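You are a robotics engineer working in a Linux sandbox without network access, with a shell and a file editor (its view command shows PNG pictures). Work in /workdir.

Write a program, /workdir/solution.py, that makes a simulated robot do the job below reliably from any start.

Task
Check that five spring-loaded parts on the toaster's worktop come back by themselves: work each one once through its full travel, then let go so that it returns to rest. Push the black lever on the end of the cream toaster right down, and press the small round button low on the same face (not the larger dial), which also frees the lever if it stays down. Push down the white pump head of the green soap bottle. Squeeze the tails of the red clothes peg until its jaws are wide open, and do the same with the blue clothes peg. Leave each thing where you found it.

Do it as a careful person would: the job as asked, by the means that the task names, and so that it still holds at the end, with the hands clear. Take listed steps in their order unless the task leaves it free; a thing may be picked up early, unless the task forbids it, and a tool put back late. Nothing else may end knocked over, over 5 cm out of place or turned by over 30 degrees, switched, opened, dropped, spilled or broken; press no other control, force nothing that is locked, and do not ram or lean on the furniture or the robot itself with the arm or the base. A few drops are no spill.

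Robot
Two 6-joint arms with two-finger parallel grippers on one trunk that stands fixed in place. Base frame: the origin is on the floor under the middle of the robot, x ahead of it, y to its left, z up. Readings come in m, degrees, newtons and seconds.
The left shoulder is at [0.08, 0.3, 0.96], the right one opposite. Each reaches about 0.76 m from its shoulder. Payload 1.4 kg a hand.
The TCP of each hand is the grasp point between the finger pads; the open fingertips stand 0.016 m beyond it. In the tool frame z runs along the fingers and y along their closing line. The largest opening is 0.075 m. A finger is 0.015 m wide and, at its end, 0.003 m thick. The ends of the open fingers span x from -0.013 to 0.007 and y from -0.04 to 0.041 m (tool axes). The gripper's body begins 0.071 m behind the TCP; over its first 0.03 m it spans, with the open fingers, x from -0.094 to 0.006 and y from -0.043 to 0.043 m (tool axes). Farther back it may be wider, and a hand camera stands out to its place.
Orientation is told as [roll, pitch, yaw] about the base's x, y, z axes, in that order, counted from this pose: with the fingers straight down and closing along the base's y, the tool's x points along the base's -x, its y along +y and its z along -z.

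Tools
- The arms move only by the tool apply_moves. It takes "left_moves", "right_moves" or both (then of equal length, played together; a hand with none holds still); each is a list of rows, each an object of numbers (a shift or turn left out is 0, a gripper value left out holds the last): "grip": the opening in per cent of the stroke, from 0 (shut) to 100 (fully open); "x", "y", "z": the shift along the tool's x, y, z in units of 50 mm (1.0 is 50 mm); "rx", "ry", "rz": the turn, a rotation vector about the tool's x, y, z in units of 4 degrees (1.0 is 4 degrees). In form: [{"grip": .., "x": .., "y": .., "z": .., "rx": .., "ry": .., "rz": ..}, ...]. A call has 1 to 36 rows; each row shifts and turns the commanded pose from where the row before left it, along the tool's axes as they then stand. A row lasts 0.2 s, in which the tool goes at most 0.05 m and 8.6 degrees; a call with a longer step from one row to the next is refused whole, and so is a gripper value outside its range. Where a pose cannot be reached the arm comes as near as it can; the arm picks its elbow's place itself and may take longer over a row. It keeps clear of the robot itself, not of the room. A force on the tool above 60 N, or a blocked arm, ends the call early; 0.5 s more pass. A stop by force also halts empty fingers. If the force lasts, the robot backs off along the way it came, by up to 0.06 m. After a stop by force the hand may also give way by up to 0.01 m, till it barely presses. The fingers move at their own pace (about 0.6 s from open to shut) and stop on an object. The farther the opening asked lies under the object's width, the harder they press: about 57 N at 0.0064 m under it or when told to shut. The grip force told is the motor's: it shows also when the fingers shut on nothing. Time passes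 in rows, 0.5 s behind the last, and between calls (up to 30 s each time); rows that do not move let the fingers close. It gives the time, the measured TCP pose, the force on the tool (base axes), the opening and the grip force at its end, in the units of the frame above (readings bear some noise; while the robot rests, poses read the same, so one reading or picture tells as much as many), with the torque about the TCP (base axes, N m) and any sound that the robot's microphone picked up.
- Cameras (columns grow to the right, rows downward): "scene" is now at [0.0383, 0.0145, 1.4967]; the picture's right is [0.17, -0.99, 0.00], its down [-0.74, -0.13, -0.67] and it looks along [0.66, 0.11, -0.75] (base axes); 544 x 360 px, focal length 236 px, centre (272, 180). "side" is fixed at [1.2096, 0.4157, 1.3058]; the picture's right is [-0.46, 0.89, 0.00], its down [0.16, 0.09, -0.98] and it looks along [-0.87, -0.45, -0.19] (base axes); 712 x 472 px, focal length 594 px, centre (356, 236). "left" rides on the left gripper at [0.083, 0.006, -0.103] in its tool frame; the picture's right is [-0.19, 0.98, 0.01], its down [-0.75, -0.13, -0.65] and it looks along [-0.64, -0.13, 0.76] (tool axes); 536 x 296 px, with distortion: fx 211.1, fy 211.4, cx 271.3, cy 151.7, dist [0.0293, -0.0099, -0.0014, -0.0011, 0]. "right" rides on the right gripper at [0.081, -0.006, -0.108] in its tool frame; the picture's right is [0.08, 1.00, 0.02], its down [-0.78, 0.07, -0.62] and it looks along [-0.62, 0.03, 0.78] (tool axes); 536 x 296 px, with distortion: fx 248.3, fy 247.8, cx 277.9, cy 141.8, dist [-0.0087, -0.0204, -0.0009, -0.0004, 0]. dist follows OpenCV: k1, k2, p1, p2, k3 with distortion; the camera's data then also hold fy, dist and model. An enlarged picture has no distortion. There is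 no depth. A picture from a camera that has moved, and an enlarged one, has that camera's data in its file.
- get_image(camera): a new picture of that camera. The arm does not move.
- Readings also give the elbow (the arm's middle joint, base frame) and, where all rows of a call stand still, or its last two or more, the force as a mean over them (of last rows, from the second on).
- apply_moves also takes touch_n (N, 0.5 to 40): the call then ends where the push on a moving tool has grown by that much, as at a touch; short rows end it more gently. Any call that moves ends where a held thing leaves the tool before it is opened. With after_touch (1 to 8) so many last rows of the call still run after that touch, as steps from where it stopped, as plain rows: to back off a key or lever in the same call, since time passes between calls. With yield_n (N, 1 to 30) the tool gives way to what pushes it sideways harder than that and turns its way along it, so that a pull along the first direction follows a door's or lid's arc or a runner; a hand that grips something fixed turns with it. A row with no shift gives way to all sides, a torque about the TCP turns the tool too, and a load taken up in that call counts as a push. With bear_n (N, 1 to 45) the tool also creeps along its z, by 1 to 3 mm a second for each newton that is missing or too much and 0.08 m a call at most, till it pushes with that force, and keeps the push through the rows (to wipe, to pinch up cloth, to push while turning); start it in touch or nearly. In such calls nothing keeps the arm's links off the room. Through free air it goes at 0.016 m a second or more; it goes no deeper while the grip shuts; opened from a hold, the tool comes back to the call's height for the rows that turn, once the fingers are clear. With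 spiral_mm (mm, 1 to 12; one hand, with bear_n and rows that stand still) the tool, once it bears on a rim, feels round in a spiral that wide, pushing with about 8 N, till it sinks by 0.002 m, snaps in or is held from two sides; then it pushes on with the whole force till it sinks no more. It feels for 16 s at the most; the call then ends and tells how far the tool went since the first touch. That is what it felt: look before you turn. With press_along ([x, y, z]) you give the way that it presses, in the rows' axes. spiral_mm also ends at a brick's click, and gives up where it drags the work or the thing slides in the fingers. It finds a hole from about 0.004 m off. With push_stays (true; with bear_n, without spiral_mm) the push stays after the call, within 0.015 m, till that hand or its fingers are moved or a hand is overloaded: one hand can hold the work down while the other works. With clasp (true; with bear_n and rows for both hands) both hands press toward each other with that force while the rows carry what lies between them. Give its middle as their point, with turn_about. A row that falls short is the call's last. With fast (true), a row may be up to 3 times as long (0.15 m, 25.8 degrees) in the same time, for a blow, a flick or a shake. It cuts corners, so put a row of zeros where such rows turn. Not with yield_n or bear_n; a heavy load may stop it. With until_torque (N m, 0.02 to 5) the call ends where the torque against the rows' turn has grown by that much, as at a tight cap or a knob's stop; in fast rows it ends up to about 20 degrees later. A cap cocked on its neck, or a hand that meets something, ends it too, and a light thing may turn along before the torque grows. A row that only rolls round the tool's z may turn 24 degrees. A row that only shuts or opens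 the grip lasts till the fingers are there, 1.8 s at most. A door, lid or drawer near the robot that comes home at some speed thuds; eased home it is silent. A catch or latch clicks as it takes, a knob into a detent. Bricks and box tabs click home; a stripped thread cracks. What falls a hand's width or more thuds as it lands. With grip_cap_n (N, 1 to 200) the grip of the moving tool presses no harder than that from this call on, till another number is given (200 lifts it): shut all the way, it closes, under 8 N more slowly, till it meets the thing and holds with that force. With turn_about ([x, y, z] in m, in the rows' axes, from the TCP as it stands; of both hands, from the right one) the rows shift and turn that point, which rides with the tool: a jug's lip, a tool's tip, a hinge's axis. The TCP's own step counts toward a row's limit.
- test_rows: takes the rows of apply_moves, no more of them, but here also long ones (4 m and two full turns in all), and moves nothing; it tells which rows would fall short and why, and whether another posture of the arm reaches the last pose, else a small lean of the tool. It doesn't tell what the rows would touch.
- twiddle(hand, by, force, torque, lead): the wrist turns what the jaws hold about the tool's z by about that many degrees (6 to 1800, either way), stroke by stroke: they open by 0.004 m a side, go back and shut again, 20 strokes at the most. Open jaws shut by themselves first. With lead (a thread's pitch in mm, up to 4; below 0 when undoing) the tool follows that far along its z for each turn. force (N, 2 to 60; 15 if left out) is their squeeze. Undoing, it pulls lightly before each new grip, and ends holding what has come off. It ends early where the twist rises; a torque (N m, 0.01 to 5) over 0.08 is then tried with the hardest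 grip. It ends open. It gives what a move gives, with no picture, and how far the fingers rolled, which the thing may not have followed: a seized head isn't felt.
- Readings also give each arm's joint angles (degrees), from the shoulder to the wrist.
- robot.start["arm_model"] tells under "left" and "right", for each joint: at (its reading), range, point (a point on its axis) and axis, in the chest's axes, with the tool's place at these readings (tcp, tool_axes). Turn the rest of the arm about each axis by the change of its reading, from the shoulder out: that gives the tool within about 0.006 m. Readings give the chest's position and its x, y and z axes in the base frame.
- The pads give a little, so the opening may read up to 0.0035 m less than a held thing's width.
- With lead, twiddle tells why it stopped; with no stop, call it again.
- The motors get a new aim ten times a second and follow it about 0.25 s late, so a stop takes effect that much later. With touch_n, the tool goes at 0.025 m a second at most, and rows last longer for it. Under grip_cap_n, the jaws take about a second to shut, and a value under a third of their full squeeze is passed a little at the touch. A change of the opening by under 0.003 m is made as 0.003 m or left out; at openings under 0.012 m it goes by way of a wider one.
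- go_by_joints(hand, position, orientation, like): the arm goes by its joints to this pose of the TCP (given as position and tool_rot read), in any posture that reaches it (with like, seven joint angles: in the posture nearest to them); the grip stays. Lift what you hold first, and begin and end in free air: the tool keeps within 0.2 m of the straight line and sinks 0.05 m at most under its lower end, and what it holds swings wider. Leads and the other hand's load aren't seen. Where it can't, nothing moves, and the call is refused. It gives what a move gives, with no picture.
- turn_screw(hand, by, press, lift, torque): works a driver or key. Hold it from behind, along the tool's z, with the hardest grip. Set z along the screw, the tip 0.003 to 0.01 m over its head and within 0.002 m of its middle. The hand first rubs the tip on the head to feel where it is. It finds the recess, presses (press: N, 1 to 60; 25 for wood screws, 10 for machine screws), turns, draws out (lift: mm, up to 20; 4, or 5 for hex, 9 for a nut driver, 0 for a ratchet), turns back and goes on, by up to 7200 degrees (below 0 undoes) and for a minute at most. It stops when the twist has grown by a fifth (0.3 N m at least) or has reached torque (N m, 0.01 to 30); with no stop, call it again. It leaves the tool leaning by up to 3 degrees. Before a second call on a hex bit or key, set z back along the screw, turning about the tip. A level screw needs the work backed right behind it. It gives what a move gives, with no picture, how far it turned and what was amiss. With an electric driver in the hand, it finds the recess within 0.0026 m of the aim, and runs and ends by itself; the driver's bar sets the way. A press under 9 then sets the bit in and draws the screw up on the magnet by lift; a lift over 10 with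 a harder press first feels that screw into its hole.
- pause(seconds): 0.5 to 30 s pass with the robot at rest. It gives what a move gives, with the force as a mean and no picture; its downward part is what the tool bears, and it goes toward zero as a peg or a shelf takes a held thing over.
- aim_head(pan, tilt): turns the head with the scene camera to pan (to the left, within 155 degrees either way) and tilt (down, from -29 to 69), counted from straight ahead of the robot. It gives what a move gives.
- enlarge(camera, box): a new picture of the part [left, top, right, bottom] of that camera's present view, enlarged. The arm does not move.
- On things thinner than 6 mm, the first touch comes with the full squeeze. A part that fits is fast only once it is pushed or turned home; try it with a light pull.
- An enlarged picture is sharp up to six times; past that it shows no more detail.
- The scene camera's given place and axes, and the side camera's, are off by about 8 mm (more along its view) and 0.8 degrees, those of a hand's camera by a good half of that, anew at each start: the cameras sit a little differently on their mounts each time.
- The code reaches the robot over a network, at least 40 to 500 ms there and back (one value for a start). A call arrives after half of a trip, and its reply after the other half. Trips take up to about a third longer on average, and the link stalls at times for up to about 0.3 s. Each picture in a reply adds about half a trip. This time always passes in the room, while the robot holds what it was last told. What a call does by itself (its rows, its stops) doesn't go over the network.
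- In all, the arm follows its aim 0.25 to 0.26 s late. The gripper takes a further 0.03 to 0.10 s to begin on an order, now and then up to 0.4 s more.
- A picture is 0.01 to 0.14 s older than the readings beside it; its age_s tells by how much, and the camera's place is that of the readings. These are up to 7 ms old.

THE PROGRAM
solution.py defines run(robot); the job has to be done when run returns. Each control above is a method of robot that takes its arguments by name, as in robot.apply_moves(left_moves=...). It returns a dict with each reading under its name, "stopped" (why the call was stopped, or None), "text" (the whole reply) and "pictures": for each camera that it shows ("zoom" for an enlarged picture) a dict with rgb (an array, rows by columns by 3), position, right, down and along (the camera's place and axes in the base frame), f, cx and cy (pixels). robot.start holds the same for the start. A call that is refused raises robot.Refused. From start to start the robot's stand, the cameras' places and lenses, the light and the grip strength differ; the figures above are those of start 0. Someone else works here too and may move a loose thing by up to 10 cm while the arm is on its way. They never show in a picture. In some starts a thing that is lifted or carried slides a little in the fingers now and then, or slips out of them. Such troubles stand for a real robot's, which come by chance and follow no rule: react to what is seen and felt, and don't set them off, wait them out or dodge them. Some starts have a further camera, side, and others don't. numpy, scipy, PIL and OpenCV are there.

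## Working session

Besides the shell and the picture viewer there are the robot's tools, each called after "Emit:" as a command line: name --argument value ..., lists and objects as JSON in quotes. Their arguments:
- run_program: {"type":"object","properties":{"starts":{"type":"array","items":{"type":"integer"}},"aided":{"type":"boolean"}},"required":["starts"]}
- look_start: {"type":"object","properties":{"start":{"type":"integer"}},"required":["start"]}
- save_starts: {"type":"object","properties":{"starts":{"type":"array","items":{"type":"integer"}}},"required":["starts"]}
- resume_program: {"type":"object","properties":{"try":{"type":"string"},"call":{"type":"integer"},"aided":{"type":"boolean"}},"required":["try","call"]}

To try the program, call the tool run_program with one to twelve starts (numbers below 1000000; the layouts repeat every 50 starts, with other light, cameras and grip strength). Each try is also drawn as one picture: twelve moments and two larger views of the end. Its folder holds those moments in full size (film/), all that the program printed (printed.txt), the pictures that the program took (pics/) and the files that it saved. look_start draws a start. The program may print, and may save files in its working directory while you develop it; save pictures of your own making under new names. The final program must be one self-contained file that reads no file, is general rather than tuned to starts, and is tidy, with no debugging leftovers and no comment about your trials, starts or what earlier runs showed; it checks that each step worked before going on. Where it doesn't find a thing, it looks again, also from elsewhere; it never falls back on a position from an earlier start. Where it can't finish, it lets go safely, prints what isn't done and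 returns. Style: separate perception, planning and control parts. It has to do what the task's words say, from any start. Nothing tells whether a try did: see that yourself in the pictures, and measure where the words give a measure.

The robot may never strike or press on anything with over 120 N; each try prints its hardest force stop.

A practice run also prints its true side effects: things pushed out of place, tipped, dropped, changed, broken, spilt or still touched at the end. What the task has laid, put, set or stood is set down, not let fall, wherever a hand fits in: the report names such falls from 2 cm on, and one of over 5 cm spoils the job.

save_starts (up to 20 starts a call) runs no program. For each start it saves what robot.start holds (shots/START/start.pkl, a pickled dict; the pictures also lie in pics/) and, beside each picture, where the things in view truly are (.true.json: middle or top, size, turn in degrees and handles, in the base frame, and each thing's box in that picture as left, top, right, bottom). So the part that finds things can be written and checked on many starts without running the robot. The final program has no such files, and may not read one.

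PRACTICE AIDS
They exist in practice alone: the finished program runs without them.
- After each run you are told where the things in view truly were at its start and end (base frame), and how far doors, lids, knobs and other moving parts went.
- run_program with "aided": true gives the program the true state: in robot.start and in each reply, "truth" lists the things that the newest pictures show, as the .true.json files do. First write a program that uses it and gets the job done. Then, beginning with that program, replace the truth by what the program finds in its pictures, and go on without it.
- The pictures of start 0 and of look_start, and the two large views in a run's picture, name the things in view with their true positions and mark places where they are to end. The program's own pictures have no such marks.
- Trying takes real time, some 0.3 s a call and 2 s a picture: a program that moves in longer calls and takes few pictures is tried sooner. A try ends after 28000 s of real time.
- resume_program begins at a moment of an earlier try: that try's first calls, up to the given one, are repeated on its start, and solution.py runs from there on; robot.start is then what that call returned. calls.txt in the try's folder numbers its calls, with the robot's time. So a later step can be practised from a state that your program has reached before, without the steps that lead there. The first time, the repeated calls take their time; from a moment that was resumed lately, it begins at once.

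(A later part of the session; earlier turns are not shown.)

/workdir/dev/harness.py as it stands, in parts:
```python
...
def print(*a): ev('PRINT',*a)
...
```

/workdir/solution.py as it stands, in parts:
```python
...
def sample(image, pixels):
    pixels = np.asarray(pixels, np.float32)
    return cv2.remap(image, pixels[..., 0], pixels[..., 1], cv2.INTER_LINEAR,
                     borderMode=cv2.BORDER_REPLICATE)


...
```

```bash
cd /workdir && sed -n 900,1404p solution.py
```

```text
    def miss(self):
        """How far the tool point is beside the approach's line."""
        return np.linalg.norm(self.tip() - self.approach.place(-self.depth()))

    def correct(self, offsets):
        self.offsets = offsets
        if not self.force:
            self.unloaded_offsets = offsets

    def assume_depth(self, depth):
        """Takes the arm to have bent so that its tool point is truly at that depth."""
        self.correct(self._posture_at(self.approach.place(-depth)) - self.motors)

    def read(self, reply):
        self.motors = np.array(reply[self.side + "_joint angles"])[self.model.used] * DEG
        self.gap, self.felt = reply[self.side + "_finger_gap"], reply[self.side + "_ft_force"]
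        self.sounds += str(reply.get("heard") or "")

    def _rows(self, postures, pace=None, count=None):
        """Leads the motors' aim through the postures, in count rows or by pace metres a row."""
        aims = np.vstack([self.aim, np.clip(postures - self.offsets, self.model.low, self.model.high)])
        aims = np.vstack([np.linspace(a, b, 5)[:-1] for a, b in itertools.pairwise(aims)] + [aims[-1]])
        shifts, turns = self._steps(aims)
        lengths = np.maximum(np.linalg.norm(shifts, axis=1), 0.33 * np.linalg.norm(turns, axis=1))
        along = np.append(0, np.cumsum(lengths + 1e-9))
        time = np.linspace(0, 1, (count or int(np.ceil(along[-1] / pace))) + 1)
        eased = along[-1] * time ** 2 * (3 - 2 * time)
        aims = np.column_stack([np.interp(eased, along, angles) for angles in aims.T])
        shifts, turns = self._steps(aims)
        self.aim = aims[-1]
        return [dict(zip(("x", "y", "z", "rx", "ry", "rz"), map(float, row)))
                for row in np.hstack([shifts / 0.05, turns / (4 * DEG)])] + [{}]

    def _steps(self, postures):
        places, axes = self.model.pose(postures)
        back = np.swapaxes(axes[:-1], -1, -2)
        return turned(back, np.diff(places, axis=0)), rotation_vector(back @ axes[1:])

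    def _lag(self, way):
        """How far friction keeps the joints behind their aim when they are to go that way."""
        return self.lags.mean(0) + np.ptp(self.lags, axis=0) / 2 * np.clip(way / (0.3 * DEG), -1, 1)

    def follow(self, postures, pace):
        """Moves through free air, and notes how far the joints lag."""
        before, way = self.motors, postures[-1] - postures[-2]
        play({self: self._rows(postures[1:] + self._lag(way), pace)})
        lag, moved = self.aim - self.motors, self.motors - before
        if np.abs(lag).max() > 4 * DEG:
            self.settle(self.motors)
            raise Setback(f"the {self.side} arm is held back")
        sense, bounds = np.sign(way), ((way > 0).astype(int), range(6))
        surprise = lag - self.lags[bounds]
        telling = (moved * sense > 0.5 * DEG) | (surprise * sense > 0)
        self.lags[bounds] += 0.35 * surprise * (telling & (np.abs(lag) < 2 * DEG))

    def settle(self, motors):
        """Has the robot itself set its aim to a posture close by, which clears any slip of it."""
        place, axes = self.model.pose(motors)
        angles = Rotation.from_matrix(axes @ FINGERS_DOWN).as_euler("xyz", degrees=True)
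        like = np.zeros(7)
        like[self.model.used] = motors / DEG
        trouble = command([self], self.robot.go_by_joints, hand=self.side, position=place.tolist(),
                          orientation=angles.tolist(), like=like.tolist())
        self.aim, self.force = self.motors if trouble else motors, 0.0

    def set_out(self, path, approach):
        """Goes from rest to where an approach begins."""
        self.trail = path - self.offsets
        self.follow(path, 0.027)
        self.approach = approach

    def withdraw(self):
        """Goes to rest by the way it came."""
        nearest = np.linalg.norm(self.trail - self.motors, axis=1).argmin()
        self.follow(np.vstack([self.motors, self.trail[nearest::-1]]) + self.offsets, 0.027)
        self.settle(self.rest)

    def _posture_at(self, place):
        return self.model.solve(place, self.approach.axes, self.approach.tool_point, self.joints,
                                margin=np.abs(self.offsets) + DEG)[0]

    def go(self, place, pace=0.006):
        """A short free move of the approach's tool point."""
        self.follow(np.array([self.joints, self._posture_at(place)]), pace)

    def _pushing(self, *pairs):
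        """For pairs of depth and force, the aims at which the tool, held there, pushes so hard."""
        approach = self.approach
        postures = [self._posture_at(approach.place(-depth)) for depth, _ in pairs]
        leads = [self.model.lead(posture, approach.tool_point, force * approach.direction())
                 for posture, (_, force) in zip(postures, pairs)]
        self.force = pairs[-1][1]
        return np.add(postures, leads) + self._lag(postures[-1] - self.joints)

    def bear(self, depth, force=0.0):
        play({self: self._rows(self._pushing((depth, force)), pace=0.005)})

    def down_stroke(self, force):
        """Rows that bring the part to the end of its travel, evenly, and hold it with a force."""
        end = self.approach.contact.stroke
        pairs = [(end + self.USUAL_GIVE * push, push) for push in (force / 2, force)]
        return self._rows(self._pushing(*pairs), count=11)

    def up_stroke(self):
        """Rows that let the part come back behind the fingers, evenly."""
        depth, self.offsets = self.depth(), self.unloaded_offsets
        return self._rows(self._pushing((depth, self.force / 2), (0, 0), (-0.008, 0)), count=11)

    def strength(self, depth=None):
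        """The most force that the arm can push with, as it stands or at a depth."""
        approach, motors = self.approach, self.motors
        if depth is not None:
            motors = self._posture_at(approach.place(-depth)) - self.offsets
        return self.model.strength(motors, approach.tool_point, approach.direction())

    def grip(self, gap, rows=1):
        openings = np.clip(100 * np.linspace(self.gap, gap, rows + 1)[1:] / FULL_GAP, 0, 100)
        play({self: [{"grip": float(opening)} for opening in openings] + [{}, {}]})

    def touch(self):
        """Goes on along the approach till the tool stays behind its aim, and rests there lightly."""
        wanted = self.depth()
        while self.depth() < 0.015:
            before = self.depth()
            wanted += 0.004
            self.bear(wanted)
            if wanted - self.depth() > 0.005 and self.depth() - before < 0.0015:
                self.bear(self.depth(), 2.5)
                return
        raise Setback(f"the fingers met nothing beside the {self.approach.thing.name}")

    def check_hold(self):
        approach = self.approach
        if self.depth() > approach.contact.stroke + 0.012 + self.force * self.MOST_GIVE:
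            self.bear(self.depth())
            self.go(self.tip() - 0.03 * approach.axes[:, 2])
            raise Setback(f"the fingers slipped off the {approach.thing.name}")

    def lean_harder(self, step):
        """Adds to the push, if the arm can, and follows the part for as long as it gives way."""
        force = min(self.force + max(step, 0.1 * self.force), self.strength())
        if force < self.force + 1:
            return False
        for _ in range(8):
            before = self.depth()
            self.bear(before, force)
            self.check_hold()
            if self.depth() - before < 0.006:
                break
        if self.felt[2] < force - 8:    # the robot drops its aim if a part gives way between calls
            self.settle(self.motors)
        return True

    def poke_harder(self):
        """Adds a little to a level push; tells whether the thing still stands fast."""
        before = self.depth()
        self.bear(before + 0.001, self.force + 1.5)
        if self.miss() > 0.011:
            raise Setback(f"the fingers slipped on the {self.approach.thing.name}")
        return self.depth() - before < (0.0018 if self.force > 13 else 0.004)

    def slide(self, place, axes):
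        """Slides a held thing just over the worktop, till the tool has that place and those axes."""
        approach, lift = self.approach, 0.002 * UP
        shares = np.linspace(0, 1, 6)[:, None]
        turns = Rotation.from_rotvec(shares * rotation_vector(axes @ approach.axes.T)).as_matrix()
        places = self.tip() + shares * (place - self.tip()) + lift
        postures, _ = self.model.solve(places, turns @ approach.axes, approach.tool_point,
                                       self.joints, margin=np.abs(self.offsets) + DEG)
        approach.axes, self.force = axes, 0.0
        self.follow(np.vstack([self.joints, postures]), 0.006)

    def let_go(self):
        """Lets go of the part and draws off to where the approach began."""
        if self.approach is None:
            return
        approach = self.approach
        if self.gap < approach.contact.gap - 0.005:
            self.grip(approach.contact.gap)     # at once: a peg would creep out of slow fingers
        if self.force:
            play({self: self.up_stroke()})
        self.offsets = self.unloaded_offsets
        if self.depth() > -0.018:
            self.go(self.tip() - (self.depth() + 0.022) * approach.direction())
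        self.follow(np.array([self.motors, self.trail[-1]]) + self.offsets, 0.012)
        self.approach = None


class Eyes:
    """Takes the pictures and keeps the worktop's state up to date."""

    HEAD_AIMS = ((0, 47), (14, 43), (-14, 52))
    OFFSET_SPREAD = np.array([0.7, 1, 1, 2.5, 2.5, 2.5]) * DEG

    def __init__(self, robot, worktop):
        self.robot, self.worktop = robot, worktop
        self.head_aim = self.wide_view = None
        self.most_surprise = 3.7    # in spreads; a thing seen farther off is taken to have been moved

    def _enlarge(self, camera, wide_view, pixels, margin):
        reply = self.robot.enlarge(camera=camera, box=wide_view.box_round(pixels, margin))
        return View(reply["pictures"]["zoom"])

    def _head_view(self, points, margin):
        return self._enlarge("scene", self.wide_view, self.wide_view.project(points), margin)

    def _aim_head(self, aim):
        if aim != self.head_aim:
            self.robot.aim_head(pan=aim[0], tilt=aim[1])
            self.wide_view = View(self.robot.get_image(camera="scene")["pictures"]["scene"])
            self.head_aim = aim

    def _hidden(self, view, thing):
        """The part of a head camera's picture in which the bottle would hide another thing."""
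        bottle = self.worktop.bottle
        if thing is bottle or bottle.state is None:
            return None
        return cv2.dilate(paint(view.size, sum(view.draw(bottle, bottle.state), [])), np.ones((7, 7)))

    def _confirm(self, thing, guess):
        """Fits the thing in a close picture by the head camera; tells whether it is there."""
        view = self._head_view(thing.corners(guess), 10)
        state, met = fit_in_view(view, thing, guess, 30, self._hidden(view, thing))
        if met < thing.CRISP_SHARE or abs(state[SCALE] - 1) > 0.15:
            return False
        thing.state = state
        if thing is self.worktop.toaster:
            self.worktop.height = state[HEIGHT]
        return True

    def _find(self, overview, thing):
        guesses = sightings(overview, thing, self.worktop.height, self._hidden(overview, thing))
        if thing.state is not None:
            guesses += [thing.with_travel(travel) for travel in thing.RESTS]
        return any(self._confirm(thing, guess) for guess in guesses)

    def survey(self, wanted, things=None):
        """Finds the things with the head camera, and looks round if the wanted one is missing."""
        missing = things or self.worktop.things
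        for aim in self.HEAD_AIMS:
            self._aim_head(aim)
            area = grid((0.3, 0.75), (-0.28, 0.28), self.worktop.height + np.array([0, 0.1]))
            overview = self._head_view(area @ rotation(UP, aim[0] * DEG).T, 0)
            missing = [thing for thing in missing if not self._find(overview, thing)]
            if all(thing is not wanted and thing.state is not None for thing in missing):
                return
        if wanted in missing:
            raise Setback(f"the {wanted.name} was not found")

    def is_at_rest(self, thing):
        """Whether the thing's sprung part fits the head camera's picture better at rest than in."""
        self.survey(thing, [thing])
        view = self._head_view(thing.corners(), 10)
        fits = [fit_in_view(view, thing, thing.with_travel(travel), 10, self._hidden(view, thing))
                for travel in (0, thing.STROKE)]
        return share_met(fits[0]) >= share_met(fits[1])

    def check_mount(self, arm):
        """Finds how the hand camera sits on its bracket, unless that is known already."""
        if arm.mount_checked:
            return
        model, wide = arm.model, arm.model.wide_view
        fits = [(model.mount, 0.6)]
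        for gap in (FULL_GAP, 0.055, 0.035):
            arm.grip(gap)
            tips = wide.project(np.vstack(both_fingers(FINGER_END, arm.gap)), model.mount)
            fits.append(fit_mount(self._enlarge(arm.side, wide, tips, 30), model.mount, arm.gap))
            if share_met(fits[-1]) > 0.85:
                break
        model.mount, arm.mount_checked = max(fits, key=share_met)[0], True

    def look(self, arm, rough=False, travel=None):
        """Fits the thing in the hand camera's picture: corrects its state and the arm's offsets.

        travel tells about how far the sprung part is in by now. Gives whether the thing was seen.
        """
        thing, model, wide = arm.approach.thing, arm.model, arm.model.wide_view
        margin = 70 if rough else 30
        guess = np.concatenate([thing.state, arm.offsets])
        spread = np.concatenate([[0.01, 0.01, 0.007, 1.5 * DEG, 0, 0], self.OFFSET_SPREAD])
        spread *= 1.0 if rough else 0.4
        if travel is not None:
            guess[TRAVEL], spread[TRAVEL] = travel, 0.003
        pixels = wide.project(thing.corners(guess), model.camera(arm.joints))
        view = self._enlarge(arm.side, wide, pixels, margin)

        def draw(numbers):
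            return view.draw(thing, numbers[:6], model.camera(arm.motors + numbers[6:]))
        numbers, met = fit_outline([view.tone(colour) for colour in thing.colours], draw, guess,
                                   spread, margin * view.focal / wide.focal, 4 if rough else 3,
                                   gripper_mask(view, model.mount, arm.gap))
        surprise = np.linalg.norm((numbers - guess)[spread > 0] / spread[spread > 0])
        moved = rough and travel is None and surprise > self.most_surprise
        likely = np.abs(numbers[6:] / self.OFFSET_SPREAD).max() < 5
        if met > thing.CRISP_SHARE and likely and not moved:
            thing.state = numbers[:6]
            arm.correct(numbers[6:])
            return True
        return not rough and self.look(arm, True, travel)

    def guide(self, arm, rough=False):
        if not self.look(arm, rough):
            self.most_surprise += 0.5   # or else the cameras sit worse than usual
            raise Setback(f"the {arm.approach.thing.name} is not where it was seen")

# ------------------------------------------------------------------------------- the job

class Job:
    ATTEMPTS = 5
    FIRM_PUSH, MOST_PUSH, MOST_POKE = 42, 47, 22

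    def __init__(self, robot):
        self.worktop = Worktop()
        self.eyes = Eyes(robot, self.worktop)
        self.arms = [Arm(robot, "left"), Arm(robot, "right")]
        self.arms_out = self.arms[::-1]     # away from rest, in the order in which they set out
        self.tried_axes, self.strokes, self.setbacks = [], 0, 0

    def carry_out(self):
        """Does the steps in their order; gives the names of those that were not done."""
        toaster, bottle, red_peg, blue_peg = self.worktop.things
        steps = [("toaster lever", self.push_lever, toaster, False),
                 ("toaster button", self.press_button, toaster, True),
                 ("soap pump", self.push_pump, bottle, True),
                 ("red peg", self.squeeze, red_peg, True),
                 ("blue peg", self.squeeze, blue_peg, True),
                 ("red peg's place", self.lay_back, red_peg, False),
                 ("blue peg's place", self.lay_back, blue_peg, False)]
        return [step[0] for step in steps if not self.attempt(*step)]

    def attempt(self, name, work, thing, springs_back):
        """Works a part once and sees that it is back; tries anew where it could not be worked."""
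        self.tried_axes, self.strokes, self.setbacks, worked = [], 0, 0, False
        while not worked and self.setbacks < self.ATTEMPTS and self.strokes < thing.MOST_STROKES:
            try:
                self.clear_hands()
                self.eyes.survey(thing)
                work(thing)
                worked = True
            except Setback as setback:
                print(f"{name}: {setback}")
                self.setbacks += self.ATTEMPTS if isinstance(setback, DeadEnd) else 1
        for _ in range(self.ATTEMPTS):
            try:
                self.clear_hands()
                return worked and (not springs_back or self.eyes.is_at_rest(thing))
            except Setback as setback:
                print(f"after the {name}: {setback}")
        return False

    def clear_hands(self, but=0):
        """Lets go gently and brings the arms to rest, out of the head's view; but so many stay."""
        while len(self.arms_out) > but:
            arm = self.arms_out[-1]
            arm.let_go()
            arm.withdraw()
            self.arms_out.pop()
            self.eyes.check_mount(arm)

    def reach(self, contacts):
        """Picks the best contact and free arm, and brings that arm's camera to see the thing."""
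        thing, gap, self.worktop.busy_arm = contacts[0].thing, contacts[0].gap, None
        for busy in self.arms_out:
            centres, radii = busy.model.balls(busy.joints, busy.gap)
            self.worktop.busy_arm = thing.to_base(busy.approach.thing.to_local(centres)), radii
        plans = [(*best_approach(self.worktop, arm.model, arm.rest, contact, self.tried_axes), arm)
                 for contact in contacts for arm in self.arms if arm not in self.arms_out]
        cost, approach, lookout, arm = min(plans, key=lambda plan: plan[0])
        if not np.isfinite(cost):
            raise Setback(f"no hand gets at the {thing.name}")
        self.tried_axes.append(approach.axes)
        arm.grip(gap)
        arm.correct(arm.offsets / 2)
        path = route(self.worktop, arm.model, arm.joints, lookout, gap)
        self.arms_out.append(arm)
        arm.set_out(path, approach)
        self.eyes.guide(arm, rough=True)
        return arm

    def close_in(self, short_by, *contacts):
        """Brings a hand's fingers to just short of one of the contacts, guided by its camera."""
        arm = self.reach(contacts)
        arm.go(arm.approach.place(short_by + 0.016))
        self.line_up(arm, short_by)
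        return arm

    def line_up(self, arm, short_by):
        self.eyes.guide(arm)
        for share in (1, 0.7, 0.7, 0.5, 0.5):    # play in the joints can make a full step overshoot
            arm.go(arm.tip() + share * (arm.approach.place(short_by) - arm.tip()))
            self.eyes.guide(arm)
            if arm.miss() < 0.0025:
                break
        if arm.miss() > 0.005:
            raise Setback(f"the fingers do not line up with the {arm.approach.thing.name}")

    def lean_home(self, arm, step):
        """Leans on a part ever harder, till the hand camera shows that it goes no farther."""
        stroke, travels = arm.approach.contact.stroke, {-np.inf: -np.inf}
        while True:
            if arm.depth() > min(stroke - 0.008, arm.approach.thing.state[TRAVEL] + 0.02):
                if self.eyes.look(arm, travel=min(arm.depth(), stroke)):
                    travel = travels[arm.force] = arm.depth()
                    before = max(far for force, far in travels.items() if force < arm.force - 2.9)
                    if stroke - 0.0045 < travel < before + 0.0007:
                        return
            if sum(each.force for each in self.arms) >= self.MOST_PUSH or not arm.lean_harder(step):
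                break
        if max(travels.values()) < stroke - 0.0045:
            raise Setback(f"the {arm.approach.thing.name} is too stiff")

    def push_lever(self, toaster):
        if self.strokes and not self.eyes.is_at_rest(toaster):
            return      # a push that was cut short has taken it down into its latch
        arm = self.close_in(0.008 - toaster.state[TRAVEL], leaning_contact(toaster, toaster.LEVER_TOP))
        self.strokes += 1
        arm.bear(toaster.state[TRAVEL])
        self.lean_home(arm, step=2)

    def push_pump(self, bottle):
        """Each wavering would give more soap, so the head goes down, and up, in one even move."""
        hands = self.arms_out
        arm = self.close_in(0.008, leaning_contact(bottle, bottle.HEAD_TOP))
        depth = bottle.STROKE + arm.USUAL_GIVE * self.FIRM_PUSH
        if arm.strength(depth) < self.FIRM_PUSH:
            self.bring_other_hand(leaning_contact(bottle, bottle.SPOUT_TOP))
            self.line_up(arm, 0.006)
        strengths = {hand: hand.strength(depth) for hand in hands}
        share = (self.FIRM_PUSH - 4) / max(sum(strengths.values()), self.FIRM_PUSH)
        self.strokes += 1
        for hand in hands:
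            hand.bear(-0.003)
        play({hand: hand.down_stroke(share * strengths[hand]) for hand in hands})
        for hand in hands:
            hand.check_hold()
        arm = max(hands, key=strengths.get)
        arm.assume_depth(min(arm.depth(), bottle.STROKE))
        try:
            self.lean_home(arm, step=4)
        except Setback:
            if arm.approach.thing.state[TRAVEL] > bottle.STROKE - 0.002:
                return      # it was seen right down before the push was cut short
            raise
        play({hand: hand.up_stroke() for hand in hands})

    def bring_other_hand(self, contact):
        """Brings the free hand in beside one that may be too weak alone, if it can be done."""
        for _ in range(3):
            try:
                self.close_in(0.008, contact)
                return
            except Setback as setback:
                print(f"second hand: {setback}")
                self.clear_hands(but=1)

    def press_button(self, toaster):
        """Presses the button, which clicks early in its travel: at some 0.6 of the full force."""
        arm = self.close_in(0.006, poking_contact(toaster))
        self.strokes += 1
        arm.sounds, click, stands_fast = "", np.inf, True
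        arm.bear(0.001)
        while arm.force < 6 or (stands_fast and arm.force < min(1.75 * click + 1.5, self.MOST_POKE)):
            stands_fast = arm.poke_harder()
            if "click" in arm.sounds:
                click = min(click, arm.force)
        if click > arm.force:
            raise Setback("the button did not click")
        if arm.force < 1.5 * click:
            raise DeadEnd("it clicked, but is too stiff to go home before the toaster slides")

    def pinch(self, peg, *xs):
        """Stands the fingers on the worktop on both sides of a peg, and shuts them."""
        arm = self.close_in(0.014, *[pinching_contact(peg, x) for x in xs])
        if peg.as_found is None:
            peg.as_found = peg.state
        arm.touch()
        arm.grip(peg.TAIL_WIDTH + 0.009, rows=2)    # a tilted hand has to sink as it shuts
        arm.sounds = ""
        arm.grip(0)
        return arm

    def squeeze(self, peg):
        """Shuts the fingers on the tails; their opening, and a thud, tell that the tails have met."""
        arm = self.pinch(peg, peg.tails)
        least, most = np.array(peg.SQUEEZED_WIDTH) * peg.state[SCALE]
        if not least < arm.gap < most + 0.0015 * ("thud" in arm.sounds):
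            peg.tails += -0.004 if arm.gap <= least else 0.003
            raise Setback(f"the fingers shut to {1000 * arm.gap:.1f} mm, not on the tails' ends")
        arm.slide(*best_release(self.worktop, arm.model, arm.joints, arm.approach))

    def lay_back(self, peg):
        """Lays a peg as it was found, should it have sprung aside when it was let go."""
        if peg.is_astray():
            arm = self.pinch(peg, peg.JAWS, peg.tails)
            arm.slide(*best_release(self.worktop, arm.model, arm.joints, arm.approach))
            self.clear_hands()
            self.eyes.survey(peg, [peg])
        if peg.is_astray():
            raise Setback("it does not yet lie as it was found")


def run(robot):
    not_done = Job(robot).carry_out()
    print("Not done: " + ", ".join(not_done) if not_done else "All five parts came back.")
```

```bash
cd /workdir && python3 -c "
import random
r=random.SystemRandom()
layouts=r.sample(range(50),50)
s=[r.randrange(3,19000)*50+l for l in layouts]
print(s)
open('dev/final_starts.txt','w').write(str(s))
"; python3 -m pyflakes solution.py 2>/dev/null; awk 'length>104' solution.py | wc -l
```

```text
[601255, 103586, 423104, 817928, 797632, 216157, 142125, 599764, 8946, 727698, 536427, 263510, 460324, 253572, 744135, 506402, 928641, 692080, 782165, 122443, 827895, 585362, 593937, 362876, 60759, 866699, 431334, 683101, 705618, 734661, 525217, 555647, 517683, 150053, 631066, 794494, 46871, 558281, 254669, 283779, 676613, 52092, 797170, 79989, 102538, 156606, 69640, 351108, 936000, 31823]
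0
```

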